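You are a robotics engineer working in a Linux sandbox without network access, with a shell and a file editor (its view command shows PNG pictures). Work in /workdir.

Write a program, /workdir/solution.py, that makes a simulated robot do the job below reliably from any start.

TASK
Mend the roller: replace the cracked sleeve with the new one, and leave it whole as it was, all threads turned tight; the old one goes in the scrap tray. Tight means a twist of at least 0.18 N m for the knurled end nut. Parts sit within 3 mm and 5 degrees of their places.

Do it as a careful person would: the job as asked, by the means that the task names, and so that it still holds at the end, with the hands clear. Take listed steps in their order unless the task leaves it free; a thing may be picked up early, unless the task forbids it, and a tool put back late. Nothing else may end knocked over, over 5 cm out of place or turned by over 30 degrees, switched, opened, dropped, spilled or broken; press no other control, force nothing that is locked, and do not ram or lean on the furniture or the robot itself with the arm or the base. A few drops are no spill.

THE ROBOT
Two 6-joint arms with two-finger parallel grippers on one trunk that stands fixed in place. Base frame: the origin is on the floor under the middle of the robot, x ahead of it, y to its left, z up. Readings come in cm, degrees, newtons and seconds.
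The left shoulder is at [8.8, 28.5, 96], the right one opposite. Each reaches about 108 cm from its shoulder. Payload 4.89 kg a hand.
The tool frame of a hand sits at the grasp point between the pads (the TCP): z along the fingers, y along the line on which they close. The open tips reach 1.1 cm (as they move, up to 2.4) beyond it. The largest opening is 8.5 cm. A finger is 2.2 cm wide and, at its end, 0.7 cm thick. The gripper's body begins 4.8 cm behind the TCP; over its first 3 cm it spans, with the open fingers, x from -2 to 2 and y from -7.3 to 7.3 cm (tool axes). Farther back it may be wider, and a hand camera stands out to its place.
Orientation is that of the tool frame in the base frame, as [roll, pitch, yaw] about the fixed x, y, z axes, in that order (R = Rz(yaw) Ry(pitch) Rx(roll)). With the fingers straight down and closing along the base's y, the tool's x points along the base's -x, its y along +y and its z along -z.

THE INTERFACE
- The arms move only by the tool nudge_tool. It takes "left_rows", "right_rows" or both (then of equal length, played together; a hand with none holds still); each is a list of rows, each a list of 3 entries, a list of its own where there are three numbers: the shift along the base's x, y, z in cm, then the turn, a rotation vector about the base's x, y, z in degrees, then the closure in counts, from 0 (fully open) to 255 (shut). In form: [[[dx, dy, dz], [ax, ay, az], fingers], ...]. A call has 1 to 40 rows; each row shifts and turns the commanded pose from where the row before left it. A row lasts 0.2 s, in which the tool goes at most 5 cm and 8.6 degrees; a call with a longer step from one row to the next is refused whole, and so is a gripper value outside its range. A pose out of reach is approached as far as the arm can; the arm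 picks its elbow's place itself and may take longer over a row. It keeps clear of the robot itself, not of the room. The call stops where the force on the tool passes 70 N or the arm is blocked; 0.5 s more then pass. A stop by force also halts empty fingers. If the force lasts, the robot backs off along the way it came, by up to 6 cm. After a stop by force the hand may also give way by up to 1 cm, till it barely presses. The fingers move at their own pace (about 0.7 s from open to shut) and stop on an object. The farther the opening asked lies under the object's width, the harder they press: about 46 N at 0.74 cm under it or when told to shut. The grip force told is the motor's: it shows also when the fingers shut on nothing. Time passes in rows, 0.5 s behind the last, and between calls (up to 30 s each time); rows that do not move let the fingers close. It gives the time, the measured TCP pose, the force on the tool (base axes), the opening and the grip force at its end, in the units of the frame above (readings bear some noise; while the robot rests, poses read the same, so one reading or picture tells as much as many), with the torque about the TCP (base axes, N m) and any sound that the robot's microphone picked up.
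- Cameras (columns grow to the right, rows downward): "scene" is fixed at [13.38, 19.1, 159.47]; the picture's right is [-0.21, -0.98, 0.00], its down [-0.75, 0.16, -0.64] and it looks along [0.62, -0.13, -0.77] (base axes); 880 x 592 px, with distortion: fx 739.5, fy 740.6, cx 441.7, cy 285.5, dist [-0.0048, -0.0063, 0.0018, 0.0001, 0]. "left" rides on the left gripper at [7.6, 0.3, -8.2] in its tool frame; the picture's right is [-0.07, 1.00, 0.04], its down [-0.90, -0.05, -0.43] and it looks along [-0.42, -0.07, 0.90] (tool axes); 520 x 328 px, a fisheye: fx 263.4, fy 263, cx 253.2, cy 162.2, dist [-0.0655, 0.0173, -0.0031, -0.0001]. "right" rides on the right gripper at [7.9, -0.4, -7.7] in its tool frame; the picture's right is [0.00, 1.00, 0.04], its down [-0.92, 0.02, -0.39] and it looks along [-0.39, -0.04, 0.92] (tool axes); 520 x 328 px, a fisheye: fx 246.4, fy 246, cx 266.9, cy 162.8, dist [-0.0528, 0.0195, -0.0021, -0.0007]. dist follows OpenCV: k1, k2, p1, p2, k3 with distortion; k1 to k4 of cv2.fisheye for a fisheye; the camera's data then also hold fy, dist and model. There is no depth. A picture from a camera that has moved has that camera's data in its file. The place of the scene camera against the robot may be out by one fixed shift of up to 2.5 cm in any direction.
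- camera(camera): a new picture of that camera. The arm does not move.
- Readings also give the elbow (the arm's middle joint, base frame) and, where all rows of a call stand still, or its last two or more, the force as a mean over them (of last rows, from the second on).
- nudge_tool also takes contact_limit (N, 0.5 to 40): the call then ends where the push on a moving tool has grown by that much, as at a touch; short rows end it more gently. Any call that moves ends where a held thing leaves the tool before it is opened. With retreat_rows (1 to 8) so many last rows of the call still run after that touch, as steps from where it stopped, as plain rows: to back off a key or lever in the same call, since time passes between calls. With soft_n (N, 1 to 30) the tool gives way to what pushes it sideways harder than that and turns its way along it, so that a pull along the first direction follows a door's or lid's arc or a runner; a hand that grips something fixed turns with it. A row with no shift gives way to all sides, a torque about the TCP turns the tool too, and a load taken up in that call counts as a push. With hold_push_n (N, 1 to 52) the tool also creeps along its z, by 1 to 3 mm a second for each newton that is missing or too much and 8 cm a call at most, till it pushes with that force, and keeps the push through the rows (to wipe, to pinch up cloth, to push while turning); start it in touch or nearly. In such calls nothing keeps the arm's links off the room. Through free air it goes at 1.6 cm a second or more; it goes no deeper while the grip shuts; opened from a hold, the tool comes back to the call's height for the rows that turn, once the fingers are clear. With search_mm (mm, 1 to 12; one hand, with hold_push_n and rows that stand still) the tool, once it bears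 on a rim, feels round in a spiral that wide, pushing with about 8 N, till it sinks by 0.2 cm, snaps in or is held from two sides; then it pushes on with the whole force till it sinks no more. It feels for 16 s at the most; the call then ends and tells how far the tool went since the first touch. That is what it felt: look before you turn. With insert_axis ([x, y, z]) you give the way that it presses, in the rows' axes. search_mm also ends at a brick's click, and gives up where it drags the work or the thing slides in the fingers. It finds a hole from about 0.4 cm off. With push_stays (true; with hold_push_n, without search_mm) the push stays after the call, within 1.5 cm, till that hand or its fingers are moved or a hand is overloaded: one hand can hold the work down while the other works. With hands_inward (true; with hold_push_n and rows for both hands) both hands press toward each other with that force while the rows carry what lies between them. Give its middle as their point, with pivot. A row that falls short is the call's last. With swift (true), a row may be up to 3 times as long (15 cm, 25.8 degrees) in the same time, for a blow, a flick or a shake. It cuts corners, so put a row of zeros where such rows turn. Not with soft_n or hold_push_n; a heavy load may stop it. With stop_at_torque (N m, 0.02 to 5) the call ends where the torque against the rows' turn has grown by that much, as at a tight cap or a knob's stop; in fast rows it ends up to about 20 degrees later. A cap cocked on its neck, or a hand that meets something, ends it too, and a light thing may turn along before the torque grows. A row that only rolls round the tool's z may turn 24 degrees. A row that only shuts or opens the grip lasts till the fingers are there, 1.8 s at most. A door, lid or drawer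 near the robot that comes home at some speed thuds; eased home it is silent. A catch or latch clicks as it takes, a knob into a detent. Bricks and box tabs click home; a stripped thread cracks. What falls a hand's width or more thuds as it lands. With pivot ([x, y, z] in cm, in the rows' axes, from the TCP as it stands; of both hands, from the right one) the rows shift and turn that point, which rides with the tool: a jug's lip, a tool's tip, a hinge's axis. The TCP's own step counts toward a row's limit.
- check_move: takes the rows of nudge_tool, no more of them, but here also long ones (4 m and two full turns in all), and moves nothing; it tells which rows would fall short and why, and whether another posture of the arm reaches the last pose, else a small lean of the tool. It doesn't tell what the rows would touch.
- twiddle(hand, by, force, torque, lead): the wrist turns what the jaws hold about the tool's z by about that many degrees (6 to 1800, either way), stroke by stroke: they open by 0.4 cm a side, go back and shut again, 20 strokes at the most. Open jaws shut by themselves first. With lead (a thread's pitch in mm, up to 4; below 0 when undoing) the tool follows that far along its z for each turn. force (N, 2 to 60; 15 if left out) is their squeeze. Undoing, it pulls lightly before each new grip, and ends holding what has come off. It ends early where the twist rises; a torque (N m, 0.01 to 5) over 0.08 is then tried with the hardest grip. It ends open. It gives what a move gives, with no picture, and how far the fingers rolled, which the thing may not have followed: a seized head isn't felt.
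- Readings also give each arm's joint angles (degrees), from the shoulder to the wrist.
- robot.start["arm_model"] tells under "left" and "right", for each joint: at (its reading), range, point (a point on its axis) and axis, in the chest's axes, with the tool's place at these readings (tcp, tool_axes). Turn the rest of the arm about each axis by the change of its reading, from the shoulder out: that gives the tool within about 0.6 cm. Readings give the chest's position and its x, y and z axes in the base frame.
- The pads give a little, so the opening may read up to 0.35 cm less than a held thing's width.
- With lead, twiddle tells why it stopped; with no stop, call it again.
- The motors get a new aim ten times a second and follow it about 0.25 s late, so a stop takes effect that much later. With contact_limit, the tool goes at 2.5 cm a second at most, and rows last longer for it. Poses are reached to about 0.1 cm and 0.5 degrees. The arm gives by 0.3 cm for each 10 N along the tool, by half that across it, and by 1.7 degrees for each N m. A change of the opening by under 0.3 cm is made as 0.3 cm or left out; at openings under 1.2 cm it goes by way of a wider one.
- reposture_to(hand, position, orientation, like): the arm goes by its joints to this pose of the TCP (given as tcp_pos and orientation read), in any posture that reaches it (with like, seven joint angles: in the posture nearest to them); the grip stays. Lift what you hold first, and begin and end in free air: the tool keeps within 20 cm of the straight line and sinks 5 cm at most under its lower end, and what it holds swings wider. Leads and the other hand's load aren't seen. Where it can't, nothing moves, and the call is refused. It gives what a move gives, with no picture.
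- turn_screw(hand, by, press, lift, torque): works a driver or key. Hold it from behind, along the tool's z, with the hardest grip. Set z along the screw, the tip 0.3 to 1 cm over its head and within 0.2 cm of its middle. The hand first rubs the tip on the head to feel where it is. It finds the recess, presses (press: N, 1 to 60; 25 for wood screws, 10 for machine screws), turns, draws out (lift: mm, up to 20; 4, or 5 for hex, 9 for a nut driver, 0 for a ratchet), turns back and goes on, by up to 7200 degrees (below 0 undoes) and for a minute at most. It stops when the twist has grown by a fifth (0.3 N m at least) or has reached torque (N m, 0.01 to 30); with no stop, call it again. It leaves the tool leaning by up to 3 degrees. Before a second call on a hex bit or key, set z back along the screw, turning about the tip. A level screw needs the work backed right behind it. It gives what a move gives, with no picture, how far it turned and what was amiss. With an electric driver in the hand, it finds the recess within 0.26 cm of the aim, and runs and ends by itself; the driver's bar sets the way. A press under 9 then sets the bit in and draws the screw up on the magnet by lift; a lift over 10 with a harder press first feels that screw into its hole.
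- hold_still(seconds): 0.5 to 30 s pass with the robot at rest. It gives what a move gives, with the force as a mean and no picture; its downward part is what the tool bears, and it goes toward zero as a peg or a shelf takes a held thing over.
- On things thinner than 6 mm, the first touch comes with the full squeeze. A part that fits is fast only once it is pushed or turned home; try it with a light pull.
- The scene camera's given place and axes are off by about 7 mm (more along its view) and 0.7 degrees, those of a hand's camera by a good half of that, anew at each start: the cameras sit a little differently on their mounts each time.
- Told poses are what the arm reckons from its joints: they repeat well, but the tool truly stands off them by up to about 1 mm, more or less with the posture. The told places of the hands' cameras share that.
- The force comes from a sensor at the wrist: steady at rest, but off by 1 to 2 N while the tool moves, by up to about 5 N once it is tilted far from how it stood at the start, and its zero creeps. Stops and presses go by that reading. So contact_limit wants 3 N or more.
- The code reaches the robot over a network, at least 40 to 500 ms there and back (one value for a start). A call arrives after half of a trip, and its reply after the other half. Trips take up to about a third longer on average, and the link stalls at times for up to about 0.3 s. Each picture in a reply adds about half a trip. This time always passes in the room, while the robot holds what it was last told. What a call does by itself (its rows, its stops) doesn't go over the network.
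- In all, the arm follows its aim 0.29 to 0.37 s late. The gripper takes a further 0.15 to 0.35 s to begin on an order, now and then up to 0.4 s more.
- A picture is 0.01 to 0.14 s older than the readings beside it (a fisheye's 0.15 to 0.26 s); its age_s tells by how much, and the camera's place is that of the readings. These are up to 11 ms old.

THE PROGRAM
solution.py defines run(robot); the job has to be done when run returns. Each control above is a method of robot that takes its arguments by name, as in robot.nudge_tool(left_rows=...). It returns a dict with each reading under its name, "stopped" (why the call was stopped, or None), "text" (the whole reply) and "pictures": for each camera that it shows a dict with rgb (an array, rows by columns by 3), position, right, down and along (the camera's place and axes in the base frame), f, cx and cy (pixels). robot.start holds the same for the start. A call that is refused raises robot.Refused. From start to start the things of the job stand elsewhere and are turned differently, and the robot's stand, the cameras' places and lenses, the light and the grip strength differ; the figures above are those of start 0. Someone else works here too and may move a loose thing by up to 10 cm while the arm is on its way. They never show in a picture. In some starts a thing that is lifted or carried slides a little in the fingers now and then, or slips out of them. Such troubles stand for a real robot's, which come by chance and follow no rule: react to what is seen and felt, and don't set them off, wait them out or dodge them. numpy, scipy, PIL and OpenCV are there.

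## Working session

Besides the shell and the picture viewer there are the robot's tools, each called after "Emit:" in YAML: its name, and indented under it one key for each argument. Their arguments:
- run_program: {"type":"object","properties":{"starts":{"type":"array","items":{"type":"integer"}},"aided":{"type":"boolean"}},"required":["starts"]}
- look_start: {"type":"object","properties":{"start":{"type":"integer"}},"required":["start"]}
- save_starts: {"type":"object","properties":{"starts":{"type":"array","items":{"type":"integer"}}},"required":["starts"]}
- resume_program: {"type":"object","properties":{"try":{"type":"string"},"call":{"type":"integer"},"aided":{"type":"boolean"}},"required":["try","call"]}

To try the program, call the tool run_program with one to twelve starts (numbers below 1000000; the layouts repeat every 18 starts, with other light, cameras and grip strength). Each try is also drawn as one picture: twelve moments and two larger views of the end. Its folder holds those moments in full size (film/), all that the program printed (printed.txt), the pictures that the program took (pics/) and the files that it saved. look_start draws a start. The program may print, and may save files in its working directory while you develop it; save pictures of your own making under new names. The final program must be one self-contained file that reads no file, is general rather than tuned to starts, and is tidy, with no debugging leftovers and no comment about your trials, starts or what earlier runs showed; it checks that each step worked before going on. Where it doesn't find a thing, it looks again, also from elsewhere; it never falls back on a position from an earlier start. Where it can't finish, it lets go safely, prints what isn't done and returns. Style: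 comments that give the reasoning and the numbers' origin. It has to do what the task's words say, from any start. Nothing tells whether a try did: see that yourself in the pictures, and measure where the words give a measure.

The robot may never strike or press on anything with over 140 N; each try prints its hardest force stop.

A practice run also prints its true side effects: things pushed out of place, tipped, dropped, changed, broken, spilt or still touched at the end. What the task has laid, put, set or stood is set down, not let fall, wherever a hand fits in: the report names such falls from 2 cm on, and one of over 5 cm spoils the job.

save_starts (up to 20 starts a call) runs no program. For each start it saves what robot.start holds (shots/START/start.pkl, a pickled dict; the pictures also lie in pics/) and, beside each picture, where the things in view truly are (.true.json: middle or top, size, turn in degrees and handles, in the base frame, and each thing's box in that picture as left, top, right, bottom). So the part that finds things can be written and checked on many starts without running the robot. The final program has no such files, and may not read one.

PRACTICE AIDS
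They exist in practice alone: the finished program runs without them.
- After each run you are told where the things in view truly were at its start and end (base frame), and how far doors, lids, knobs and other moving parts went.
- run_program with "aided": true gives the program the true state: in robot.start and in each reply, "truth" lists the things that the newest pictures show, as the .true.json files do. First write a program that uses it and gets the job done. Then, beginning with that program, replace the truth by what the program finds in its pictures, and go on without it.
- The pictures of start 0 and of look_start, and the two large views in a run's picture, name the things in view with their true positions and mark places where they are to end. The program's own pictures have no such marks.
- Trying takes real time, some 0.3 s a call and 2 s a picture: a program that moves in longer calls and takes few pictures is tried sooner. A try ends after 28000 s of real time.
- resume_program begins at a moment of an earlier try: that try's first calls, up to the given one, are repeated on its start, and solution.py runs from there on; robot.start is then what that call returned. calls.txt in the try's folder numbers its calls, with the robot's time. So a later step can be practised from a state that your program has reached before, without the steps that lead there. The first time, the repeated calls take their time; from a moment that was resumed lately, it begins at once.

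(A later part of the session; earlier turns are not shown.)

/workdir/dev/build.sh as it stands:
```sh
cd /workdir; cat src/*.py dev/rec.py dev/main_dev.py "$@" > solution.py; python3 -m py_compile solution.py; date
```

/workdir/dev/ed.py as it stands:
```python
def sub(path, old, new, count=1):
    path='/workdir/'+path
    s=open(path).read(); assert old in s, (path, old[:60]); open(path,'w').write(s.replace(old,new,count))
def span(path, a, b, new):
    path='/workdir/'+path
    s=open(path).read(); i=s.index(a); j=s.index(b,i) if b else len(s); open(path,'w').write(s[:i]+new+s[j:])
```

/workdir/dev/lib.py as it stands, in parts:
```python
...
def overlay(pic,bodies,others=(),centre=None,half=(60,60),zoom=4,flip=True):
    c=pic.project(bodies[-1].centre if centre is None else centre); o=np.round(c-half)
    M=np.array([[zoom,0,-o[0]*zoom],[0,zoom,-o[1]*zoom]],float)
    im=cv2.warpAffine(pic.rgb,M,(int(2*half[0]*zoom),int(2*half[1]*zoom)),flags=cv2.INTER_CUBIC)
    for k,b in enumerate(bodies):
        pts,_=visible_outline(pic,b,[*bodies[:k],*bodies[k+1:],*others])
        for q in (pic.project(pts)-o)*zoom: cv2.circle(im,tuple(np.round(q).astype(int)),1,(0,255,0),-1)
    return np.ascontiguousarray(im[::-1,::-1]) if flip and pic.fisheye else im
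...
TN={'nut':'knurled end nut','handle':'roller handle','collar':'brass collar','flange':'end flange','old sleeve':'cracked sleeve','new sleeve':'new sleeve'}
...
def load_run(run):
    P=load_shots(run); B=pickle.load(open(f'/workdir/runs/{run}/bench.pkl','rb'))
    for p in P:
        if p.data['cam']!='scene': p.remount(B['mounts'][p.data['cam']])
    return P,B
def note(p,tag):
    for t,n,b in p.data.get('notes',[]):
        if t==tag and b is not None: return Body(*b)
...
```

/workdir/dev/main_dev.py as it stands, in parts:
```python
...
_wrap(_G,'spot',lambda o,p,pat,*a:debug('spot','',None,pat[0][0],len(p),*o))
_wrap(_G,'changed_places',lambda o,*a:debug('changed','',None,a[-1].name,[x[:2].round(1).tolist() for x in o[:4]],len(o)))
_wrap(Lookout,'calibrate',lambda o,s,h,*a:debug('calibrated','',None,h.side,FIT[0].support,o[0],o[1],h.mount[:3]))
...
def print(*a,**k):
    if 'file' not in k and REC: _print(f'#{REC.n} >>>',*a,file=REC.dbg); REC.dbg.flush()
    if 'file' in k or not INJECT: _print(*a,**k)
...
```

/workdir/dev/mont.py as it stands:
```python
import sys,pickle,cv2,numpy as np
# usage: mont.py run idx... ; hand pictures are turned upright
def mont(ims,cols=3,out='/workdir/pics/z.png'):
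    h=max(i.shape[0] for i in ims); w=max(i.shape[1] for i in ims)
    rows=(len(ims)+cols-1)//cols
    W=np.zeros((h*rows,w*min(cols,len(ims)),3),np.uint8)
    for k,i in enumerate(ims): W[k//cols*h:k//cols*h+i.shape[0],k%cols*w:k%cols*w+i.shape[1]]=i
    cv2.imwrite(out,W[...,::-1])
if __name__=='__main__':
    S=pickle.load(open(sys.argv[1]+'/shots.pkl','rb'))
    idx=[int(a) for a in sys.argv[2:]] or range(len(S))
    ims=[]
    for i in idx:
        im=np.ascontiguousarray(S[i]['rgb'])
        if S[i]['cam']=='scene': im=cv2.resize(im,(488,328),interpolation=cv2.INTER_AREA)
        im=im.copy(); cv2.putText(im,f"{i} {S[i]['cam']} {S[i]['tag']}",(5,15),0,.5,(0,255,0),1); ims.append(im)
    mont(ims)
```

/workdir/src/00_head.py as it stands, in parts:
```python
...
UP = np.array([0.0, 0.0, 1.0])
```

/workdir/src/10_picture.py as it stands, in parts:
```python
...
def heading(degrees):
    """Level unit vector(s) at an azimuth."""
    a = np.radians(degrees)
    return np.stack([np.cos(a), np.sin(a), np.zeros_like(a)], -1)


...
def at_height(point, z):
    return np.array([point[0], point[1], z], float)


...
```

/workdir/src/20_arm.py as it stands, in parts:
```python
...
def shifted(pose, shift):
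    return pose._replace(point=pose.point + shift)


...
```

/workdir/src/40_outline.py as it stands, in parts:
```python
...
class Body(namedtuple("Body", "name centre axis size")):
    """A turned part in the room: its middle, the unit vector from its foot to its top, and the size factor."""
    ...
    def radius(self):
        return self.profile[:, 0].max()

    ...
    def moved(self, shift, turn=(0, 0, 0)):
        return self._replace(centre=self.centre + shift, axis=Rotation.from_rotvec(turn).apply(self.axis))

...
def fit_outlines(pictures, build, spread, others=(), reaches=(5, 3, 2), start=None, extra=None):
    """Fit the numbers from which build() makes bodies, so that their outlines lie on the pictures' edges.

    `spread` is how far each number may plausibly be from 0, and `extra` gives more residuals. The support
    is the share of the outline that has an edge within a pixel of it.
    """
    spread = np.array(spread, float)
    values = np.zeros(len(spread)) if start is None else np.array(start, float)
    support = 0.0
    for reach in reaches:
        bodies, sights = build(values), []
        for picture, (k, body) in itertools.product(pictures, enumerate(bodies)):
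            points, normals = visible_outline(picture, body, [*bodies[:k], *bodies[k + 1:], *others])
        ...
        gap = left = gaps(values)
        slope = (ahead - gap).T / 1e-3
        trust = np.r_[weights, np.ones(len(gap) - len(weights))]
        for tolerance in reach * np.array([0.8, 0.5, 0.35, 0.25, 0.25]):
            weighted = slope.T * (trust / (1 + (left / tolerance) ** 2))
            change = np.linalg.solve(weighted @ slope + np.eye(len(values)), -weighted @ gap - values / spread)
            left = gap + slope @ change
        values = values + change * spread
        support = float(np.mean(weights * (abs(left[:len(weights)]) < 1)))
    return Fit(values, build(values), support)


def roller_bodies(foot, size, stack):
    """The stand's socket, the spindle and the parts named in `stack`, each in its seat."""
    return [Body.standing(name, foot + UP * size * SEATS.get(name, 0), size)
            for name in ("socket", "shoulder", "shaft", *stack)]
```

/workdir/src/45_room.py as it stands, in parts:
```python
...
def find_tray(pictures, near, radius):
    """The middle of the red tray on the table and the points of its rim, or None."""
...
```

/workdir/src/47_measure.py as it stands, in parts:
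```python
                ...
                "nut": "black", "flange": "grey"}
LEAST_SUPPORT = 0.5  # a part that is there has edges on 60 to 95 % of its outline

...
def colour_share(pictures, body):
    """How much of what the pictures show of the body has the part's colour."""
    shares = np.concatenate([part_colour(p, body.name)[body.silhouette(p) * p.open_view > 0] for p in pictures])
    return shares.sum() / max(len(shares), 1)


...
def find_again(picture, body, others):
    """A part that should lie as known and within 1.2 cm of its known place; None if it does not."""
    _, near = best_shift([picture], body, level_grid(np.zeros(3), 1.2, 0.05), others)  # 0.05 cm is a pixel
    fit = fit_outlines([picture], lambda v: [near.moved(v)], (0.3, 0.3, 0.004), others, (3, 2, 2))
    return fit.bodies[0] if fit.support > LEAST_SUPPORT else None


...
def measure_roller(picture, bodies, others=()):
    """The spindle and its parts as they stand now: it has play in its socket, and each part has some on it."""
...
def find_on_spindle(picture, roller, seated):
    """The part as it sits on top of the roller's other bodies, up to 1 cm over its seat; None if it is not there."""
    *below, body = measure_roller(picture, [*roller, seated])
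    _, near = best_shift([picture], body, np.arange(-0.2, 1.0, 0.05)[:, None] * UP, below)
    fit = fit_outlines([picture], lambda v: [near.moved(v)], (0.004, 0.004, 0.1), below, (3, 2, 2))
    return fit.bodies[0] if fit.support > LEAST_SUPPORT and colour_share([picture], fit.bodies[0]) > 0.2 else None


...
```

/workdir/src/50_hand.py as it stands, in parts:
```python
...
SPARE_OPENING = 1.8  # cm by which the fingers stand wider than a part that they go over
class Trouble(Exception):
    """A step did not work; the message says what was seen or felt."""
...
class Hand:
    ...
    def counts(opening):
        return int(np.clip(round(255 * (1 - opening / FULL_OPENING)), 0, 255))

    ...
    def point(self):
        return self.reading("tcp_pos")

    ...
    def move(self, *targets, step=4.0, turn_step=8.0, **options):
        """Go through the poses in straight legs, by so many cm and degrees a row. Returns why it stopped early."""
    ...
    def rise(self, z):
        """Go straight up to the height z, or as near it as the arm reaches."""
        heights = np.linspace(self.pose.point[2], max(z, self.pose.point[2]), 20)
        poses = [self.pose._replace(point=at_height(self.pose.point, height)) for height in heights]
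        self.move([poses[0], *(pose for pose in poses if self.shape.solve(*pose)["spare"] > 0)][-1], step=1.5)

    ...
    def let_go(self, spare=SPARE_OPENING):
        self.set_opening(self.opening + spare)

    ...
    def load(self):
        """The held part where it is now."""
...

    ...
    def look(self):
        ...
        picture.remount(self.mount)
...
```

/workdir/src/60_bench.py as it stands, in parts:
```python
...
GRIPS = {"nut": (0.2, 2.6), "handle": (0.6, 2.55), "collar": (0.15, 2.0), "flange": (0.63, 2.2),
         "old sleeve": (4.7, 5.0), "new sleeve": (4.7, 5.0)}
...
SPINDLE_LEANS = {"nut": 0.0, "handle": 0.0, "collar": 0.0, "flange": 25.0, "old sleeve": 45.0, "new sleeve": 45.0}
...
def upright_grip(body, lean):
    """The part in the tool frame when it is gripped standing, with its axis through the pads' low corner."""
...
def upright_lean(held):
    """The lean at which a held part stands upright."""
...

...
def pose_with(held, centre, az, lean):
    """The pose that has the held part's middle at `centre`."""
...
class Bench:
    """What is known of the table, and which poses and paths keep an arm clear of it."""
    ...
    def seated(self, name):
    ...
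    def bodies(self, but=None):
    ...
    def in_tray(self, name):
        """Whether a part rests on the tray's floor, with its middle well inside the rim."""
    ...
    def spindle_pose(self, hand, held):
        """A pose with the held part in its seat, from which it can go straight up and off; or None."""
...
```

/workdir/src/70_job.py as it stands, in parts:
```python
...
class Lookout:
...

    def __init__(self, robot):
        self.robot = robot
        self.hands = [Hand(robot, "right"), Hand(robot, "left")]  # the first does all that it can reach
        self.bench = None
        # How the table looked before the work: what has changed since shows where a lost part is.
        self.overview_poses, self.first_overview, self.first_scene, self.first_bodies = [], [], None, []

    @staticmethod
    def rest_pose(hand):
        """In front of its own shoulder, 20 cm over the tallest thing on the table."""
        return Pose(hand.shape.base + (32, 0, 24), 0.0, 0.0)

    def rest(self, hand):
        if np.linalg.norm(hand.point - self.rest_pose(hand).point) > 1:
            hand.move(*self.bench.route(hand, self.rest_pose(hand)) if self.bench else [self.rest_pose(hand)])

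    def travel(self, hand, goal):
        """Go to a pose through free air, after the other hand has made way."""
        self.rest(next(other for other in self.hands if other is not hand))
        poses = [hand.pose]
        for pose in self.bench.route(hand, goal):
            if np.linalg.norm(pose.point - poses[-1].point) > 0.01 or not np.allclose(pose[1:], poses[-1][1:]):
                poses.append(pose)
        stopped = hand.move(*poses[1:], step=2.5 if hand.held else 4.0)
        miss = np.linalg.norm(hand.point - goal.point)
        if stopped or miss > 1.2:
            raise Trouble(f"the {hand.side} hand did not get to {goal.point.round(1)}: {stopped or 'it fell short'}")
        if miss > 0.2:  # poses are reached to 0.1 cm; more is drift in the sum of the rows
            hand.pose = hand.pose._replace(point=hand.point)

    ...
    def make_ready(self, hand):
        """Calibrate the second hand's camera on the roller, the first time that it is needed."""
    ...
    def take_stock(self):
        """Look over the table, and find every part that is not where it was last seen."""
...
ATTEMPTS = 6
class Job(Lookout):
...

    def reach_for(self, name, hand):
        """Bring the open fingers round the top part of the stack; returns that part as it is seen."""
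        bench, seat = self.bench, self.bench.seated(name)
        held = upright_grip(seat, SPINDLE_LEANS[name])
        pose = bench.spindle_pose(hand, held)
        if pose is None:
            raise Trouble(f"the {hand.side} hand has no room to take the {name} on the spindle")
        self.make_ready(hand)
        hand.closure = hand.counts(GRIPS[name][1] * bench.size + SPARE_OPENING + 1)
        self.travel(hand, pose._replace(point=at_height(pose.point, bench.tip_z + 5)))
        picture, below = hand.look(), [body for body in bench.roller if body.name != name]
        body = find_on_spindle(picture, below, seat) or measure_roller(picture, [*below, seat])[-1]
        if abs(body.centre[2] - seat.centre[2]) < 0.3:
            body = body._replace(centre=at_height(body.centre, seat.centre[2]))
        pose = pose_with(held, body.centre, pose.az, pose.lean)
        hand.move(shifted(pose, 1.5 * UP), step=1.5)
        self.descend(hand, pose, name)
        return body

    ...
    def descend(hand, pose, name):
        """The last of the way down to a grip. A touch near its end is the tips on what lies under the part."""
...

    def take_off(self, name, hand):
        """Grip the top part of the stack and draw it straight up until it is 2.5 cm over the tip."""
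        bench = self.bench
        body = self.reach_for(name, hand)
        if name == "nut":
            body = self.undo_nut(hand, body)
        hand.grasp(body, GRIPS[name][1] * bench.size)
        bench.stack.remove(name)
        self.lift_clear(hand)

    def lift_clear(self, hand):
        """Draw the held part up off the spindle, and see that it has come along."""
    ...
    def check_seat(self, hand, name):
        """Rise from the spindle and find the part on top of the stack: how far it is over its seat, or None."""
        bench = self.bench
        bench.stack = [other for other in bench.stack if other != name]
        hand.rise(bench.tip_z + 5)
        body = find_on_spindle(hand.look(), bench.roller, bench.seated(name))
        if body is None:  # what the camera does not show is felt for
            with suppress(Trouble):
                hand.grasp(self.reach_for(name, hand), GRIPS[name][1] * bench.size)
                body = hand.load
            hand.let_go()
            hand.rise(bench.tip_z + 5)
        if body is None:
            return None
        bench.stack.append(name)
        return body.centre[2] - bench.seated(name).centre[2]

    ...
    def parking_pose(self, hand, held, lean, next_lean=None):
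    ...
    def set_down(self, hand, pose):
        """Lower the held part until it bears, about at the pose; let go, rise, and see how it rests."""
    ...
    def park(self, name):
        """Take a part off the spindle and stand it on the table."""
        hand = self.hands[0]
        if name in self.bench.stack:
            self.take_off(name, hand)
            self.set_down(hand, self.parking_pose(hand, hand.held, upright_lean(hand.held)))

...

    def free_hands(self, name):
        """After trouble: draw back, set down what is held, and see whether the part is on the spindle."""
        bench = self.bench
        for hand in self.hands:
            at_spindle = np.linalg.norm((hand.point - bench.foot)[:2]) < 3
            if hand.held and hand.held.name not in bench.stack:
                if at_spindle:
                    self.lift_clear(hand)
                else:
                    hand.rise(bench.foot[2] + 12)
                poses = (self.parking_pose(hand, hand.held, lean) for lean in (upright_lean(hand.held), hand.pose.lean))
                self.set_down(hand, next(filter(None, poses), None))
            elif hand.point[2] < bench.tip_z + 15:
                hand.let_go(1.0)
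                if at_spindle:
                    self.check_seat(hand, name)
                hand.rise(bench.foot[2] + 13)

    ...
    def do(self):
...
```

Emit:
run_program:
  starts: [0,3,8,12]
  aided: true

```text
start 0: the program ran to its end; ended at 304 s after 136 calls; force stops 0; side effects: none; picture: runs/012_start0/film.png
truly, at the start (base frame, cm): new sleeve middle [56.5, 15.6, 76.5], turned -116.0 degrees; end flange middle [67.3, 9.4, 87.4], turned -44.0 degrees; brass collar middle [67.3, 9.4, 88.5], turned -44.0 degrees; roller handle middle [67.3, 9.4, 91.1], turned -44.0 degrees; knurled end nut middle [67.3, 9.4, 94.1], turned -44.0 degrees; cracked sleeve middle [67.3, 9.4, 82.9], turned -44.0 degrees; scrap top [87.6, -13.1, 73.1], turned -48.0 degrees; leaflet middle [74.9, 36.5, 86.7], turned -39.0 degrees; roller spindle middle [67.3, 9.4, 83.9], turned -44.0 degrees
truly, at the end (base frame, cm): new sleeve middle [56.5, 15.6, 76.5], turned -116.0 degrees; end flange middle [74.0, 16.0, 73.3], turned -96.0 degrees; brass collar middle [60.8, 25.6, 73.1], turned -29.0 degrees; roller handle middle [84.8, 7.7, 74.8], turned -39.0 degrees; knurled end nut middle [68.1, 20.9, 73.5], turned 131.0 degrees; cracked sleeve middle [88.0, -13.5, 77.0], turned -113.0 degrees; scrap top [87.6, -13.1, 73.1], turned -48.0 degrees; roller spindle middle [67.4, 9.4, 83.9], turned -44.0 degrees; leaflet middle [74.9, 36.5, 86.7], turned -39.0 degrees
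FAILED AttributeError("'float' object has no attribute 'name'")

start 3: the program ran to its end; ended at 328 s after 150 calls; force stops 0; side effects: none; picture: runs/012_start3/film.png
truly, at the start (base frame, cm): new sleeve middle [70.3, 22.4, 77.5], turned 175.0 degrees; end flange middle [75.5, 3.4, 88.0], turned -49.0 degrees; brass collar middle [75.5, 3.4, 89.0], turned -49.0 degrees; roller handle middle [75.5, 3.4, 91.5], turned -49.0 degrees; knurled end nut middle [75.5, 3.4, 94.4], turned -49.0 degrees; cracked sleeve middle [75.5, 3.4, 83.7], turned -49.0 degrees; scrap top [90.0, -21.0, 74.1], turned -41.0 degrees
truly, at the end (base frame, cm): new sleeve middle [70.3, 22.4, 77.5], turned 175.0 degrees; end flange middle [62.8, 10.0, 74.4], turned -44.0 degrees; brass collar middle [70.0, 12.4, 74.2], turned -40.0 degrees; roller handle middle [77.2, 14.8, 75.9], turned -37.0 degrees; knurled end nut middle [84.4, 8.8, 74.6], turned -59.0 degrees; cracked sleeve middle [90.2, -21.4, 77.9], turned -66.0 degrees; scrap top [90.0, -21.0, 74.1], turned -41.0 degrees; roller spindle middle [75.5, 3.4, 84.6], turned -46.0 degrees; scrap tray middle [90.0, -21.0, 75.2], turned -41.0 degrees; leaflet middle [110.6, 15.7, 86.5], turned -28.0 degrees
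FAILED AttributeError("'float' object has no attribute 'name'")

start 8: the program ran to its end; ended at 344 s after 136 calls; force stops 0; side effects: none; picture: runs/012_start8/film.png
truly, at the start (base frame, cm): new sleeve middle [68.8, 22.6, 76.3], turned -75.0 degrees; end flange middle [79.5, 14.1, 86.7], turned -47.0 degrees; brass collar middle [79.5, 14.1, 87.8], turned -47.0 degrees; roller handle middle [79.5, 14.1, 90.3], turned -47.0 degrees; knurled end nut middle [79.5, 14.1, 93.2], turned -47.0 degrees; cracked sleeve middle [79.5, 14.1, 82.4], turned -47.0 degrees; scrap top [97.1, -6.6, 73.0], turned -62.0 degrees
truly, at the end (base frame, cm): new sleeve middle [68.8, 22.6, 76.3], turned -75.0 degrees; end flange middle [84.9, 31.5, 73.2], turned -31.0 degrees; brass collar middle [90.9, 18.4, 73.0], turned -55.0 degrees; roller handle middle [77.7, 25.5, 74.7], turned -36.0 degrees; knurled end nut middle [85.0, 23.1, 73.4], turned 126.0 degrees; cracked sleeve middle [96.5, -6.8, 76.7], turned -24.0 degrees; scrap top [97.1, -6.6, 73.0], turned -62.0 degrees; roller spindle middle [79.5, 14.1, 83.3], turned -47.0 degrees; leaflet middle [100.7, 33.7, 85.3], turned -59.0 degrees; scrap tray middle [97.1, -6.6, 74.0], turned -62.0 degrees
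FAILED AttributeError("'float' object has no attribute 'name'")

start 12: the program ran to its end; ended at 262 s after 122 calls; force stops 0; side effects: none; picture: runs/012_start12/film.png
truly, at the start (base frame, cm): new sleeve middle [54.6, -0.2, 76.0], turned 160.0 degrees; end flange middle [57.6, -11.7, 86.8], turned -92.0 degrees; brass collar middle [57.6, -11.7, 87.9], turned -92.0 degrees; roller handle middle [57.6, -11.7, 90.5], turned -92.0 degrees; knurled end nut middle [57.6, -11.7, 93.4], turned -92.0 degrees; cracked sleeve middle [57.6, -11.7, 82.4], turned -92.0 degrees; scrap top [56.2, -39.5, 72.6], turned -73.0 degrees; roller spindle middle [57.6, -11.7, 83.3], turned -92.0 degrees
truly, at the end (base frame, cm): new sleeve middle [54.6, -0.2, 76.0], turned 160.0 degrees; end flange middle [57.6, -11.7, 86.8], turned -104.0 degrees; brass collar middle [65.5, -25.4, 72.6], turned -104.0 degrees; roller handle middle [72.6, -13.4, 74.3], turned -94.0 degrees; knurled end nut middle [65.1, -18.2, 73.0], turned 56.0 degrees; cracked sleeve middle [57.6, -11.7, 82.4], turned -89.0 degrees; scrap top [56.2, -39.5, 72.6], turned -73.0 degrees; roller spindle middle [57.6, -11.7, 83.3], turned -89.0 degrees; scrap tray middle [56.2, -39.5, 73.6], turned -73.0 degrees
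Trouble: the flange left the fingers.
FAILED AttributeError("'float' object has no attribute 'name'")
```

```bash
cd /workdir/dev && sed -i "s/None,a\[-1\].name,\[x/None,a[4].name,[x/" main_dev.py && sh build.sh; grep -h miss ../runs/012*/dbg.txt
```

```text
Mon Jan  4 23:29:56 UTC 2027
```

Emit:
run_program:
  starts: [0,3,8,12]
  aided: true

```text
start 0: the program ran to its end; ended at 688 s after 341 calls; force stops 0; side effects: none; picture: runs/013_start0/film.png
truly, at the start (base frame, cm): new sleeve middle [56.5, 15.6, 76.5], turned -116.0 degrees; end flange middle [67.3, 9.4, 87.4], turned -44.0 degrees; brass collar middle [67.3, 9.4, 88.5], turned -44.0 degrees; roller handle middle [67.3, 9.4, 91.1], turned -44.0 degrees; knurled end nut middle [67.3, 9.4, 94.1], turned -44.0 degrees; cracked sleeve middle [67.3, 9.4, 82.9], turned -44.0 degrees; scrap top [87.6, -13.1, 73.1], turned -48.0 degrees; leaflet middle [74.9, 36.5, 86.7], turned -39.0 degrees; roller spindle middle [67.3, 9.4, 83.9], turned -44.0 degrees
truly, at the end (base frame, cm): new sleeve middle [56.5, 15.6, 76.5], turned -116.0 degrees; end flange middle [81.1, 10.0, 73.3], turned -67.0 degrees; brass collar middle [60.7, 25.6, 73.1], turned -78.0 degrees; roller handle middle [66.7, 20.8, 74.8], turned -31.0 degrees; knurled end nut middle [73.8, 16.0, 73.5], turned 128.0 degrees; cracked sleeve middle [88.4, -13.5, 77.0], turned -110.0 degrees; scrap top [88.0, -13.2, 73.1], turned -48.0 degrees; roller spindle middle [67.3, 9.3, 83.9], turned -44.0 degrees; leaflet middle [74.9, 36.5, 86.7], turned -39.0 degrees
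Trouble: the collar left the fingers.
Trouble: the old sleeve is not in the tray.
Trouble: the old sleeve is not in the tray.
Trouble: the old sleeve is not in the tray.
Trouble: the old sleeve is not in the tray.
Trouble: the old sleeve is not where it was.
Trouble: the old sleeve is not in the tray.
FAILED Trouble('6 attempts with the old sleeve failed')

start 3: the program ran to its end; ended at 664 s after 333 calls; force stops 0; side effects: none; picture: runs/013_start3/film.png
truly, at the start (base frame, cm): new sleeve middle [70.3, 22.4, 77.5], turned 175.0 degrees; end flange middle [75.5, 3.4, 88.0], turned -49.0 degrees; brass collar middle [75.5, 3.4, 89.0], turned -49.0 degrees; roller handle middle [75.5, 3.4, 91.5], turned -49.0 degrees; knurled end nut middle [75.5, 3.4, 94.4], turned -49.0 degrees; cracked sleeve middle [75.5, 3.4, 83.7], turned -49.0 degrees; scrap top [90.0, -21.0, 74.1], turned -41.0 degrees
truly, at the end (base frame, cm): new sleeve middle [70.3, 22.4, 77.5], turned 175.0 degrees; end flange middle [62.9, 14.8, 74.4], turned -39.0 degrees; brass collar middle [70.0, 12.4, 74.2], turned -40.0 degrees; roller handle middle [77.2, 14.8, 75.9], turned -38.0 degrees; knurled end nut middle [84.6, 8.8, 74.6], turned -59.0 degrees; cracked sleeve middle [89.5, -21.5, 77.9], turned -67.0 degrees; scrap top [90.0, -21.1, 74.1], turned -41.0 degrees; roller spindle middle [75.5, 3.4, 84.6], turned -46.0 degrees; scrap tray middle [90.0, -21.1, 75.2], turned -41.0 degrees; leaflet middle [110.6, 15.7, 86.5], turned -28.0 degrees
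Trouble: the old sleeve is not in the tray.
Trouble: the old sleeve is not where it was.
Trouble: the old sleeve is not where it was.
Trouble: the old sleeve is not in the tray.
Trouble: the old sleeve is not in the tray.
Trouble: the old sleeve is not in the tray.
FAILED Trouble('6 attempts with the old sleeve failed')

start 8: the program ran to its end; ended at 800 s after 343 calls; force stops 0; side effects: none; picture: runs/013_start8/film.png
truly, at the start (base frame, cm): new sleeve middle [68.8, 22.6, 76.3], turned -75.0 degrees; end flange middle [79.5, 14.1, 86.7], turned -47.0 degrees; brass collar middle [79.5, 14.1, 87.8], turned -47.0 degrees; roller handle middle [79.5, 14.1, 90.3], turned -47.0 degrees; knurled end nut middle [79.5, 14.1, 93.2], turned -47.0 degrees; cracked sleeve middle [79.5, 14.1, 82.4], turned -47.0 degrees; scrap top [97.1, -6.6, 73.0], turned -62.0 degrees
truly, at the end (base frame, cm): new sleeve middle [68.8, 22.6, 76.3], turned -75.0 degrees; end flange middle [82.5, 33.9, 73.2], turned -30.0 degrees; brass collar middle [89.6, 19.5, 73.0], turned -55.0 degrees; roller handle middle [76.4, 26.7, 74.7], turned -36.0 degrees; knurled end nut middle [83.7, 24.3, 73.4], turned 126.0 degrees; cracked sleeve middle [95.6, -6.9, 76.7], turned -26.0 degrees; scrap top [97.2, -6.6, 73.0], turned -62.0 degrees; scrap tray middle [97.2, -6.6, 74.0], turned -62.0 degrees; purple woodcut piece middle [107.6, -27.1, 73.5], turned 106.0 degrees; roller spindle middle [79.5, 14.1, 83.3], turned -47.0 degrees; grey woodcut piece middle [119.8, -18.4, 73.5], turned 82.0 degrees; orange woodcut piece middle [128.2, -10.7, 73.5], turned -9.0 degrees; yellow woodcut piece middle [116.0, -35.1, 73.5], turned -86.0 degrees; leaflet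 middle [100.7, 33.7, 85.3], turned -59.0 degrees; blue woodcut piece middle [128.7, -29.9, 73.5], turned -53.0 degrees; red woodcut piece middle [136.7, -17.5, 73.5], turned 20.0 degrees
Trouble: the old sleeve is not in the tray.
Trouble: the old sleeve is not in the tray.
Trouble: the old sleeve is not in the tray.
Trouble: the old sleeve is not in the tray.
Trouble: the old sleeve is not in the tray.
Trouble: the old sleeve is not where it was.
FAILED Trouble('6 attempts with the old sleeve failed')

start 12: the program ran to its end; ended at 707 s after 353 calls; force stops 0; side effects: none; picture: runs/013_start12/film.png
truly, at the start (base frame, cm): new sleeve middle [54.6, -0.2, 76.0], turned 160.0 degrees; end flange middle [57.6, -11.7, 86.8], turned -92.0 degrees; brass collar middle [57.6, -11.7, 87.9], turned -92.0 degrees; roller handle middle [57.6, -11.7, 90.5], turned -92.0 degrees; knurled end nut middle [57.6, -11.7, 93.4], turned -92.0 degrees; cracked sleeve middle [57.6, -11.7, 82.4], turned -92.0 degrees; scrap top [56.2, -39.5, 72.6], turned -73.0 degrees; roller spindle middle [57.6, -11.7, 83.3], turned -92.0 degrees
truly, at the end (base frame, cm): new sleeve middle [54.6, -0.2, 76.0], turned 160.0 degrees; end flange middle [73.9, -25.4, 72.8], turned -104.0 degrees; brass collar middle [65.5, -26.7, 72.6], turned -105.0 degrees; roller handle middle [72.8, -14.6, 74.3], turned -95.0 degrees; knurled end nut middle [65.0, -18.4, 73.0], turned 57.0 degrees; cracked sleeve middle [56.2, -39.9, 76.4], turned -150.0 degrees; scrap top [56.3, -39.6, 72.6], turned -73.0 degrees; roller spindle middle [57.6, -11.8, 83.3], turned -92.0 degrees; scrap tray middle [56.3, -39.6, 73.6], turned -73.0 degrees
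Trouble: the old sleeve is not in the tray.
Trouble: the old sleeve is not in the tray.
Trouble: the old sleeve is not in the tray.
Trouble: the old sleeve is not in the tray.
Trouble: the old sleeve is not in the tray.
Trouble: the old sleeve is not in the tray.
FAILED Trouble('6 attempts with the old sleeve failed')
```

```bash
cd /workdir/dev && grep -n "linspace(corners" -A2 ../src/45_room.py; python3 -c "
from lib import *
B=pickle.load(open('../runs/013_start12/bench.pkl','rb')); print(B['tray_rim'][:14],B['tray'],B['foot'])
r=B['tray_rim'][:,:2].astype(np.float32); print(r.flags['C_CONTIGUOUS'],cv2.pointPolygonTest(r,(56.2,-39.9),True))
"; grep -n "old sleeve" ../runs/013_start12/dbg.txt | cut -c1-200 | head -12
```

```text
94:    rim = np.linspace(corners, np.roll(corners, 1, 0), 12, endpoint=False, axis=1).reshape(-1, 3)
95-    return at_height(corners.mean(0), near[2]), rim
96-
[[ 47.96 -34.27  75.16]
 [ 48.99 -33.98  75.16]
 [ 50.03 -33.68  75.16]
 [ 51.07 -33.38  75.16]
 [ 52.11 -33.09  75.16]
 [ 53.14 -32.79  75.16]
 [ 54.18 -32.49  75.16]
 [ 55.22 -32.2   75.16]
 [ 56.25 -31.9   75.16]
 [ 57.29 -31.61  75.16]
 [ 58.33 -31.31  75.16]
 [ 59.36 -31.01  75.16]
 [ 52.21 -49.17  75.16]
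 [ 51.86 -47.93  75.16]] [ 56.31 -39.94  72.16] [ 57.64 -11.75  72.16]
True 0.3123823808151152
26:#115 t256 s30 on_spindle old sleeve err [-0.04 -0.07 -0.06] tilt 0/0 0.79 0.80 -0.02
27:#120 t272 s31 held old sleeve err [-0.07  0.   -0.03] tilt 0/0 
29:#122 t277 s32 held old sleeve err [-0.06  0.04 -0.02] tilt 0/0 
30:#126 t285 s33 find_again old sleeve err [-0.05  0.08  0.01] tilt 0/0 0.78
37:#136 t304 s38 changed   old sleeve [[56.1, -40.8], [70.5, -13.5]] 2
38:#136 >>> Trouble: the old sleeve is not in the tray.
39:#139 t308 s39 on_spindle old sleeve NONE true [56.3, -39.9, 76.4] 0 0.22 0.00 0.93
41:#141 t313 s40 on_spindle old sleeve NONE true [56.3, -39.9, 76.4] 0 0.06 0.00 -0.25
48:#157 t342 s45 changed   old sleeve [[56.1, -41.1], [70.2, -13.8]] 2
49:#159 t347 s46 find_again old sleeve err [0.03 0.07 0.01] tilt 0/0 0.72
50:#165 t357 s47 held old sleeve err [-0.06 -0.02 -0.03] tilt 0/0 
51:#169 t365 s48 find_again old sleeve err [-0.01  0.07  0.01] tilt 0/0 0.80
```

```bash
cd /workdir/dev && cat > /tmp/e.py <<'E'
import sys; sys.path.insert(0,'/workdir/dev')
from ed import *
sub('src/45_room.py',"np.roll(corners, 1, 0)","np.roll(corners, -1, 0)")
J='src/70_job.py'
span(J,'    def reach_for(','    @staticmethod\n    def descend','''    def hover(self, hand, name):
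        """Bring the fingers over the spindle, opened and leaning for this part, and take a picture."""
        bench = self.bench
        pose = bench.spindle_pose(hand, upright_grip(bench.seated(name), SPINDLE_LEANS[name]))
        if pose is None:
            raise Trouble(f"the {hand.side} hand has no room to take the {name} on the spindle")
        self.make_ready(hand)
        hand.closure = hand.counts(GRIPS[name][1] * bench.size + SPARE_OPENING + 1)
        self.travel(hand, pose._replace(point=at_height(pose.point, bench.tip_z + 5)))
        return hand.look()

    def reach_for(self, hand, name):
        """Bring the open fingers round the top part of the stack; returns that part as it is seen."""
        picture, seat = self.hover(hand, name), self.bench.seated(name)
        below = [body for body in self.bench.roller if body.name != name]
        body = find_on_spindle(picture, below, seat) or measure_roller(picture, [*below, seat])[-1]
        if abs(body.centre[2] - seat.centre[2]) < 0.3:
            body = body._replace(centre=at_height(body.centre, seat.centre[2]))
        pose = pose_with(upright_grip(body, hand.pose.lean), body.centre, *hand.pose[1:])
        hand.move(shifted(pose, 1.5 * UP), step=1.5)
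        self.descend(hand, pose, name)
        return body

''')
sub(J,'self.reach_for(name, hand)','self.reach_for(hand, name)',9)
sub(J,'self.take_off(name, hand)','self.take_off(hand, name)',9)
sub(J,'def take_off(self, name, hand)','def take_off(self, hand, name)')
sub(J,"body = find_on_spindle(hand.look(), bench.roller, bench.seated(name))","body = find_on_spindle(self.hover(hand, name), bench.roller, bench.seated(name))")
sub(J,"stopped = hand.move(*poses[1:], step","stopped = hand.move(*poses[1:] or poses, step")
span(J,'    def free_hands(','    def do(','''    def free_hand(self, hand):
        """Set down what the hand holds, or leave it on the spindle, and draw back."""
        bench = self.bench
        clear_z = bench.tip_z + 5 if np.linalg.norm((hand.point - bench.foot)[:2]) < 3 else bench.foot[2] + 13
        if hand.held and hand.held.name not in bench.stack:
            if clear_z > bench.tip_z:
                self.lift_clear(hand)
            hand.rise(bench.foot[2] + 12)
            poses = (self.parking_pose(hand, hand.held, lean) for lean in (upright_lean(hand.held), hand.pose.lean))
            self.set_down(hand, next(filter(None, poses), None))
        elif hand.point[2] < clear_z:
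            hand.let_go(1.0)
            hand.rise(clear_z)

    def recover(self, name, thorough):
        """After trouble with a part: free the hands, and find out where everything is."""
        bench = self.bench
        nearest = min(self.hands, key=lambda hand: np.linalg.norm(hand.point - bench.foot))
        at_spindle = np.linalg.norm((nearest.point - bench.foot)[:2]) < 7  # a hand runs on so far after a slip
        for hand in self.hands:
            self.free_hand(hand)
        if name not in bench.loose and (at_spindle or thorough):
            self.check_seat(nearest if at_spindle else self.hands[0], name)
        self.take_stock()

    def persist(self, step, name):
        for attempt in range(ATTEMPTS):
            try:
                if attempt:
                    self.recover(name, thorough=attempt > 1)
                return step(name)
            except Trouble as trouble:
                print(f"Trouble: {trouble}.")
        raise Trouble(f"{ATTEMPTS} attempts with the {name} failed")

''')
E
python3 /tmp/e.py && sh build.sh && python3 -c "
from lib import *
for s in (0,3,8,12):
  P,B=load_run(f'013_start{s}'); k=[i for i,p in enumerate(P) if p.data['tag']=='find_again old sleeve'][0]
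  b=Bench(B['foot'],B['size']); b.tray,b.tray_rim=find_tray(P[k+1:k+6],B['foot'],45); b.loose['old sleeve']=note(P[k],'find_again'); print(b.in_tray('old sleeve'),cv2.pointPolygonTest(b.tray_rim[:, :2].astype(np.float32), tuple(b.loose['old sleeve'].centre[:2]), True))
"; grep -B8 "not where it was" ../runs/013_start3/dbg.txt | grep -v "changed   [nhcf]" | cut -c1-200|head
```

```text
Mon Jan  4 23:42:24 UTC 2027
True 6.611073919913338
True 5.663970464662365
#170 t361 s50 spot   red 5 [ 89.86 -20.61  73.73] 0.71
#170 t361 s50 changed   old sleeve [[89.0, -19.7], [74.9, 13.3], [78.2, 5.8]] 3
#173 t372 s51 find_again old sleeve NONE true [92.5, -23.2, 77.9] 0 0.26
#173 >>> Trouble: the old sleeve is not where it was.
--
#186 t394 s56 changed   old sleeve [[92.3, -20.9], [108.8, 46.3], [74.9, 13.3], [78.2, 5.8]] 4
#189 t405 s57 miss   [0.13 0.15 0.08]
#192 t407 s59 recognise old sleeve err [0.03 0.01 0.01] tilt 0/0 [ 92.26 -20.91  77.47] [0. 0. 1.]
#195 t418 s60 find_again old sleeve NONE true [92.5, -23.2, 77.9] 0 0.42
#195 >>> Trouble: the old sleeve is not where it was.Traceback (most recent call last):
  File "<string>", line 5, in <module>
    b=Bench(B['foot'],B['size']); b.tray,b.tray_rim=find_tray(P[k+1:k+6],B['foot'],45); b.loose['old sleeve']=note(P[k],'find_again'); print(b.in_tray('old sleeve'),cv2.pointPolygonTest(b.tray_rim[:, :2].astype(np.float32), tuple(b.loose['old sleeve'].centre[:2]), True))
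                                                                                                                                             ~~~~~~~~~^^^^^^^^^^^^^^
  File "<string>", line 1081, in in_tray
AttributeError: 'NoneType' object has no attribute 'lowest'
```

```bash
cd /workdir/dev && grep -h "find_again" ../runs/01[123]*/dbg.txt | awk '{n=$5; if(n=="old"||n=="new") n=n"_"; print n, ($0 ~ /NONE/ ? "NONE":"ok"), $NF}' | sort | awk '{k=$1" "$2; a[k]=a[k]" "$3} END{for(k in a) print k":"a[k]}' | sort; grep -h "find_again.*NONE" ../runs/013*/dbg.txt; python3 - <<'E'
from lib import *
ims=[]
for s in (0,3,8):
    P,B=load_run(f'013_start{s}')
    for p in P:
        for t,n,b in p.data.get('notes',[]):
            if t=='find_again' and b is None:
                ims.append(overlay(p,[Body(n,np.array(p.data['truth'][TN[n]]['centre']),UP,B['size'])],half=(110,110),zoom=1.8))
mont(ims,3)
E
```

```text
collar ok: 0.83 0.84 0.84 0.84 0.85 0.86 0.86 0.89 0.89 0.92
flange ok: 0.57 0.57 0.62 0.63 0.65 0.65 0.69 0.71 0.73 0.76 0.79
handle ok: 0.88 0.89 0.89 0.89 0.90 0.90 0.90 0.90 0.92 0.93 0.94 0.95
nut ok: 0.88 0.90 0.90 0.91 0.91 0.92 0.92 0.92 0.92 0.94 0.94 0.94
old_ NONE: 0.26 0.36 0.42 0.49 0.49 0.50
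old_ ok: 0.52 0.53 0.53 0.54 0.55 0.55 0.55 0.56 0.59 0.59 0.60 0.60 0.61 0.62 0.62 0.62 0.62 0.62 0.63 0.63 0.64 0.64 0.65 0.65 0.66 0.66 0.66 0.67 0.68 0.68 0.68 0.69 0.71 0.72 0.72 0.73 0.74 0.77 0.77 0.78 0.79 0.80 0.80 0.80 0.81 0.81 0.81 0.82 0.82 0.82 0.82 0.82 0.82 0.83 0.83 0.83 0.84 0.84 0.84 0.84 0.85 0.85 0.85 0.85 0.86 0.86 0.88
#299 t610 s96 find_again old sleeve NONE true [88.3, -13.6, 77.0] 0 0.50
#173 t372 s51 find_again old sleeve NONE true [92.5, -23.2, 77.9] 0 0.26
#195 t418 s60 find_again old sleeve NONE true [92.5, -23.2, 77.9] 0 0.42
#124 t318 s32 find_again old sleeve NONE true [95.7, -6.9, 76.7] 0 0.49
#173 t426 s50 find_again old sleeve NONE true [95.7, -6.9, 76.7] 0 0.49
#341 t798 s111 find_again old sleeve NONE true [95.6, -6.9, 76.7] 0 0.36
```

View /workdir/pics/z.png

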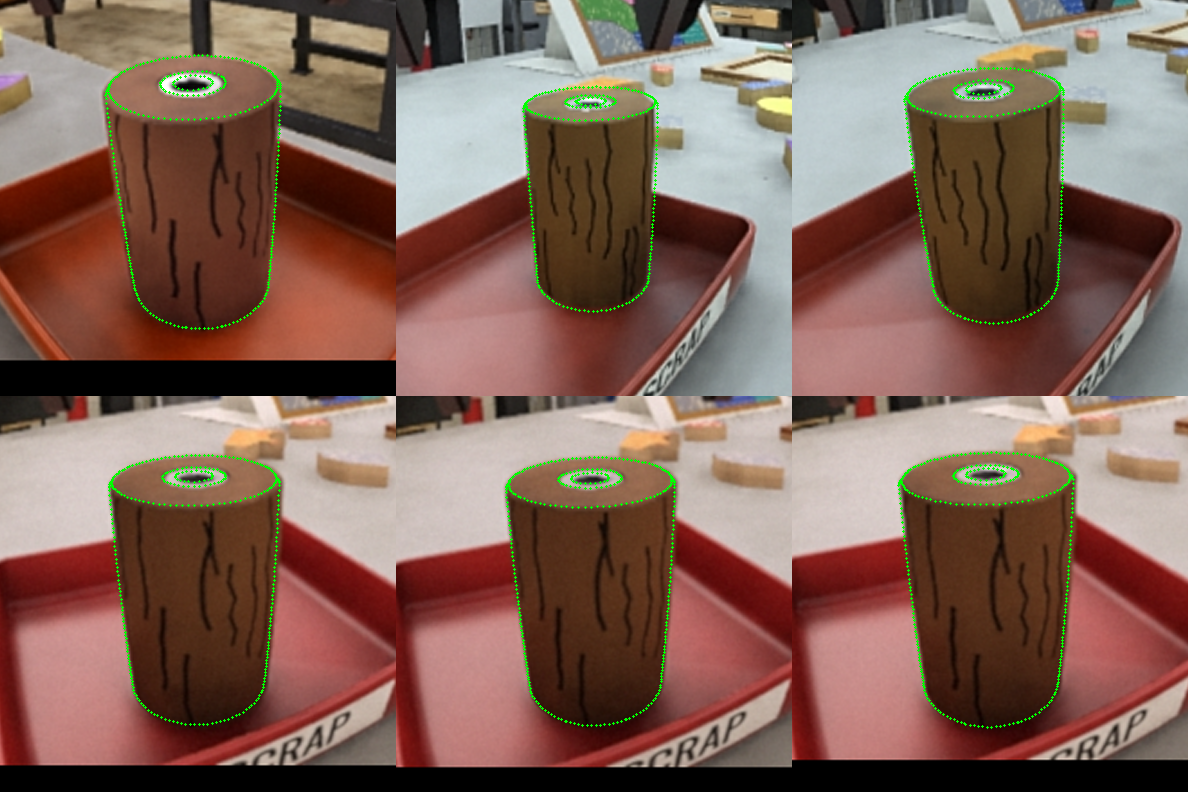

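```bash
cd /workdir/dev && cat > /tmp/e.py <<'E'
import sys; sys.path.insert(0,'/workdir/dev')
from ed import *
O='src/40_outline.py'
sub(O,"is the share of the outline that has an edge within a pixel of it.","is the share of the outline that has an edge within a pixel of it, or within 4 % of the body's radius.")
sub(O,"""        support = float(np.mean(weights * (abs(left[:len(weights)]) < 1)))
""","""        radii = np.concatenate([bodies[k].radius * picture.focal[0] / np.linalg.norm(points - picture.position, axis=1)
                                for picture, k, points, *_ in sights])
        support = float(np.mean(weights * (abs(left[:len(weights)]) < np.maximum(0.04 * radii, 1))))
""")
sub('src/47_measure.py',"(0.3, 0.3, 0.004), others","(0.3, 0.3, 0.01), others")
E
python3 /tmp/e.py; cat > t14.py <<'E'
from lib import *
import sys,collections
F=fit_outlines; L=[None]
def fit_outlines(*a,**k): L[0]=F(*a,**k); return L[0]
import lib; lib.fit_outlines=fit_outlines
R=collections.defaultdict(list); rng=np.random.default_rng(0)
for run in sys.argv[1:]:
    P,B=load_run(run.split('/')[-1])
    for p in P:
        for t,n,b in p.data.get('notes',[]):
            if t!='find_again': continue
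            tr=p.data['truth'][TN[n]]
            if tr['tilt']>3: continue
            body=Body(n,np.array(tr['centre']),UP,B['size']); others=roller_bodies(B['foot'],B['size'],p.data['stack'])
            if len(R[n,'present'])>25: continue
            find_again(p,body,others); R[n,'present'].append((L[0].support,colour_share([p],L[0].bodies[0])))
            for d in (2.2,4,7):
                s=heading(rng.uniform(0,360))*d
                find_again(p,body.moved(s),others)
                if np.linalg.norm(L[0].bodies[0].centre-body.centre)>0.4: R[n,'absent'].append((L[0].support,colour_share([p],L[0].bodies[0])))
for k in sorted(R): a=np.array(R[k]); print(k,len(a),np.percentile(a[:,0],[0,10,50,90,100]),np.percentile(a[:,1],[0,10,50,90,100]))
E
python3 t14.py ../runs/013*
```

```text
('collar', 'absent') 9 [0.   0.   0.   0.27 0.27] [0.   0.   0.   0.25 0.39]
('collar', 'present') 3 [0.83 0.84 0.87 0.9  0.91] [0.28 0.38 0.76 0.76 0.76]
('flange', 'absent') 11 [0.   0.01 0.16 0.33 0.37] [0.71 0.8  0.94 1.   1.  ]
('flange', 'present') 4 [0.82 0.82 0.84 0.88 0.89] [0.85 0.87 0.92 0.93 0.94]
('handle', 'absent') 11 [0.   0.   0.21 0.35 0.58] [0.   0.   0.   0.73 0.82]
('handle', 'present') 4 [0.9  0.9  0.92 0.95 0.96] [0.91 0.91 0.92 0.94 0.94]
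('nut', 'absent') 12 [0.   0.   0.11 0.26 0.3 ] [0.   0.   0.02 0.39 0.64]
('nut', 'present') 4 [0.9  0.91 0.92 0.93 0.94] [0.78 0.78 0.8  0.9  0.93]
('old sleeve', 'absent') 78 [0.15 0.21 0.33 0.44 0.48] [0.   0.04 0.7  0.91 0.99]
('old sleeve', 'present') 26 [0.78 0.85 0.88 0.91 0.93] [0.91 0.91 0.93 0.95 0.95]
```

```bash
cd /workdir/dev && python3 - <<'E'
from ed import *
sub('src/47_measure.py',"LEAST_SUPPORT = 0.5  # a part that is there has edges on 60 to 95 % of its outline","LEAST_SUPPORT = 0.6  # a part that is there has edges on over 75 % of its outline, a wrong place on under half")
E
sh build.sh
```

```text
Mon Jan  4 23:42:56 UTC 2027
```

Emit:
run_program:
  starts: [0,3,8,12]
  aided: true

```text
start 0: the program ran to its end; ended at 1097 s after 657 calls; force stops 0; side effects: none; picture: runs/014_start0/film.png
truly, at the start (base frame, cm): new sleeve middle [56.5, 15.6, 76.5], turned -116.0 degrees; end flange middle [67.3, 9.4, 87.4], turned -44.0 degrees; brass collar middle [67.3, 9.4, 88.5], turned -44.0 degrees; roller handle middle [67.3, 9.4, 91.1], turned -44.0 degrees; knurled end nut middle [67.3, 9.4, 94.1], turned -44.0 degrees; cracked sleeve middle [67.3, 9.4, 82.9], turned -44.0 degrees; scrap top [87.6, -13.1, 73.1], turned -48.0 degrees; leaflet middle [74.9, 36.5, 86.7], turned -39.0 degrees; roller spindle middle [67.3, 9.4, 83.9], turned -44.0 degrees
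truly, at the end (base frame, cm): new sleeve middle [67.3, 9.4, 82.9], turned -121.0 degrees; end flange middle [67.3, 9.4, 87.4], turned -42.0 degrees; brass collar middle [67.3, 9.4, 88.5], turned -38.0 degrees; roller handle middle [67.3, 9.4, 91.1], turned -35.0 degrees; knurled end nut middle [67.3, 9.4, 94.1], turned 133.0 degrees; cracked sleeve middle [88.1, -13.5, 77.0], turned -110.0 degrees; scrap top [87.6, -13.2, 73.1], turned -48.0 degrees
Trouble: the new sleeve sticks over its seat.
Trouble: the nut does not get tight: the twist stays at 0.02 N m.
Trouble: the nut does not get tight: the twist stays at 0.04 N m.
Trouble: the nut does not get tight: the twist stays at 0.02 N m.
Trouble: the nut does not get tight: the twist stays at -0.01 N m.
The nut is tightened to 0.45 N m.

start 3: the program ran to its end; ended at 1150 s after 754 calls; force stops 0; side effects: the hand isn't clear of rl nut; picture: runs/014_start3/film.png
truly, at the start (base frame, cm): new sleeve middle [70.3, 22.4, 77.5], turned 175.0 degrees; end flange middle [75.5, 3.4, 88.0], turned -49.0 degrees; brass collar middle [75.5, 3.4, 89.0], turned -49.0 degrees; roller handle middle [75.5, 3.4, 91.5], turned -49.0 degrees; knurled end nut middle [75.5, 3.4, 94.4], turned -49.0 degrees; cracked sleeve middle [75.5, 3.4, 83.7], turned -49.0 degrees; scrap top [90.0, -21.0, 74.1], turned -41.0 degrees
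truly, at the end (base frame, cm): new sleeve middle [75.4, 3.4, 83.6], turned 161.0 degrees; end flange middle [75.4, 3.4, 88.0], turned -29.0 degrees; brass collar middle [75.4, 3.5, 89.0], turned -41.0 degrees; roller handle middle [75.4, 3.5, 91.5], turned -49.0 degrees; knurled end nut middle [75.4, 3.4, 94.4], turned -80.0 degrees; cracked sleeve middle [89.8, -21.5, 77.9], turned -65.0 degrees; scrap top [90.0, -21.0, 74.1], turned -41.0 degrees; scrap tray middle [90.0, -21.0, 75.2], turned -41.0 degrees; leaflet middle [110.6, 15.7, 86.5], turned -28.0 degrees
Trouble: the nut does not get tight: the twist stays at 0.03 N m.
Trouble: the nut does not get tight: the twist stays at 0.01 N m.
Trouble: the nut does not get tight: the twist stays at 0.01 N m.
Trouble: the nut does not get tight: the twist stays at 0.01 N m.
Trouble: the nut does not get tight: the twist stays at 0.02 N m.
Trouble: the nut does not get tight: the twist stays at 0.03 N m.
FAILED Trouble('6 attempts with the nut failed')

start 8: the program ran to its end; ended at 1104 s after 544 calls; force stops 0; side effects: none; picture: runs/014_start8/film.png
truly, at the start (base frame, cm): new sleeve middle [68.8, 22.6, 76.3], turned -75.0 degrees; end flange middle [79.5, 14.1, 86.7], turned -47.0 degrees; brass collar middle [79.5, 14.1, 87.8], turned -47.0 degrees; roller handle middle [79.5, 14.1, 90.3], turned -47.0 degrees; knurled end nut middle [79.5, 14.1, 93.2], turned -47.0 degrees; cracked sleeve middle [79.5, 14.1, 82.4], turned -47.0 degrees; scrap top [97.1, -6.6, 73.0], turned -62.0 degrees
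truly, at the end (base frame, cm): new sleeve middle [79.5, 14.0, 82.4], turned -83.0 degrees; end flange middle [79.5, 14.0, 86.7], turned -43.0 degrees; brass collar middle [79.5, 14.0, 87.8], turned -41.0 degrees; roller handle middle [79.5, 14.1, 90.3], turned -44.0 degrees; knurled end nut middle [79.5, 14.1, 93.1], turned 104.0 degrees; cracked sleeve middle [96.5, -6.7, 76.7], turned -24.0 degrees; scrap top [97.1, -6.6, 73.0], turned -62.0 degrees
Trouble: the nut does not get tight: the twist stays at 0.03 N m.
Trouble: the nut does not get tight: the twist stays at 0.03 N m.
Trouble: the nut does not get tight: the twist stays at 0.01 N m.
The nut is tightened to 0.81 N m.

start 12: the program ran to its end; ended at 1537 s after 619 calls; force stops 0; side effects: rl sleeve on the floor; picture: runs/014_start12/film.png
truly, at the start (base frame, cm): new sleeve middle [54.6, -0.2, 76.0], turned 160.0 degrees; end flange middle [57.6, -11.7, 86.8], turned -92.0 degrees; brass collar middle [57.6, -11.7, 87.9], turned -92.0 degrees; roller handle middle [57.6, -11.7, 90.5], turned -92.0 degrees; knurled end nut middle [57.6, -11.7, 93.4], turned -92.0 degrees; cracked sleeve middle [57.6, -11.7, 82.4], turned -92.0 degrees; scrap top [56.2, -39.5, 72.6], turned -73.0 degrees; roller spindle middle [57.6, -11.7, 83.3], turned -92.0 degrees
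truly, at the end (base frame, cm): new sleeve middle [31.5, 13.4, 1.5], turned 152.0 degrees; end flange middle [72.1, -22.1, 72.8], turned -87.0 degrees; brass collar middle [65.3, -25.5, 72.6], turned -104.0 degrees; roller handle middle [72.6, -13.4, 74.3], turned -95.0 degrees; knurled end nut middle [64.9, -18.3, 73.0], turned 52.0 degrees; cracked sleeve middle [56.2, -39.9, 76.4], turned -150.0 degrees; scrap top [56.2, -39.6, 72.6], turned -73.0 degrees; roller spindle middle [57.5, -11.8, 83.3], turned -92.0 degrees; leaflet middle [94.2, -2.7, 85.9], turned -84.0 degrees; scrap tray middle [56.2, -39.6, 73.6], turned -73.0 degrees
Trouble: the flange left the fingers.
Trouble: the new sleeve left the fingers.
Trouble: the right arm has no clear path to [55.9  6.5 86.1].
Trouble: the new sleeve is not found on the table.
Trouble: the new sleeve is not found on the table.
Trouble: the new sleeve is not found on the table.
Trouble: the new sleeve is not found on the table.
FAILED Trouble('6 attempts with the new sleeve failed')
```

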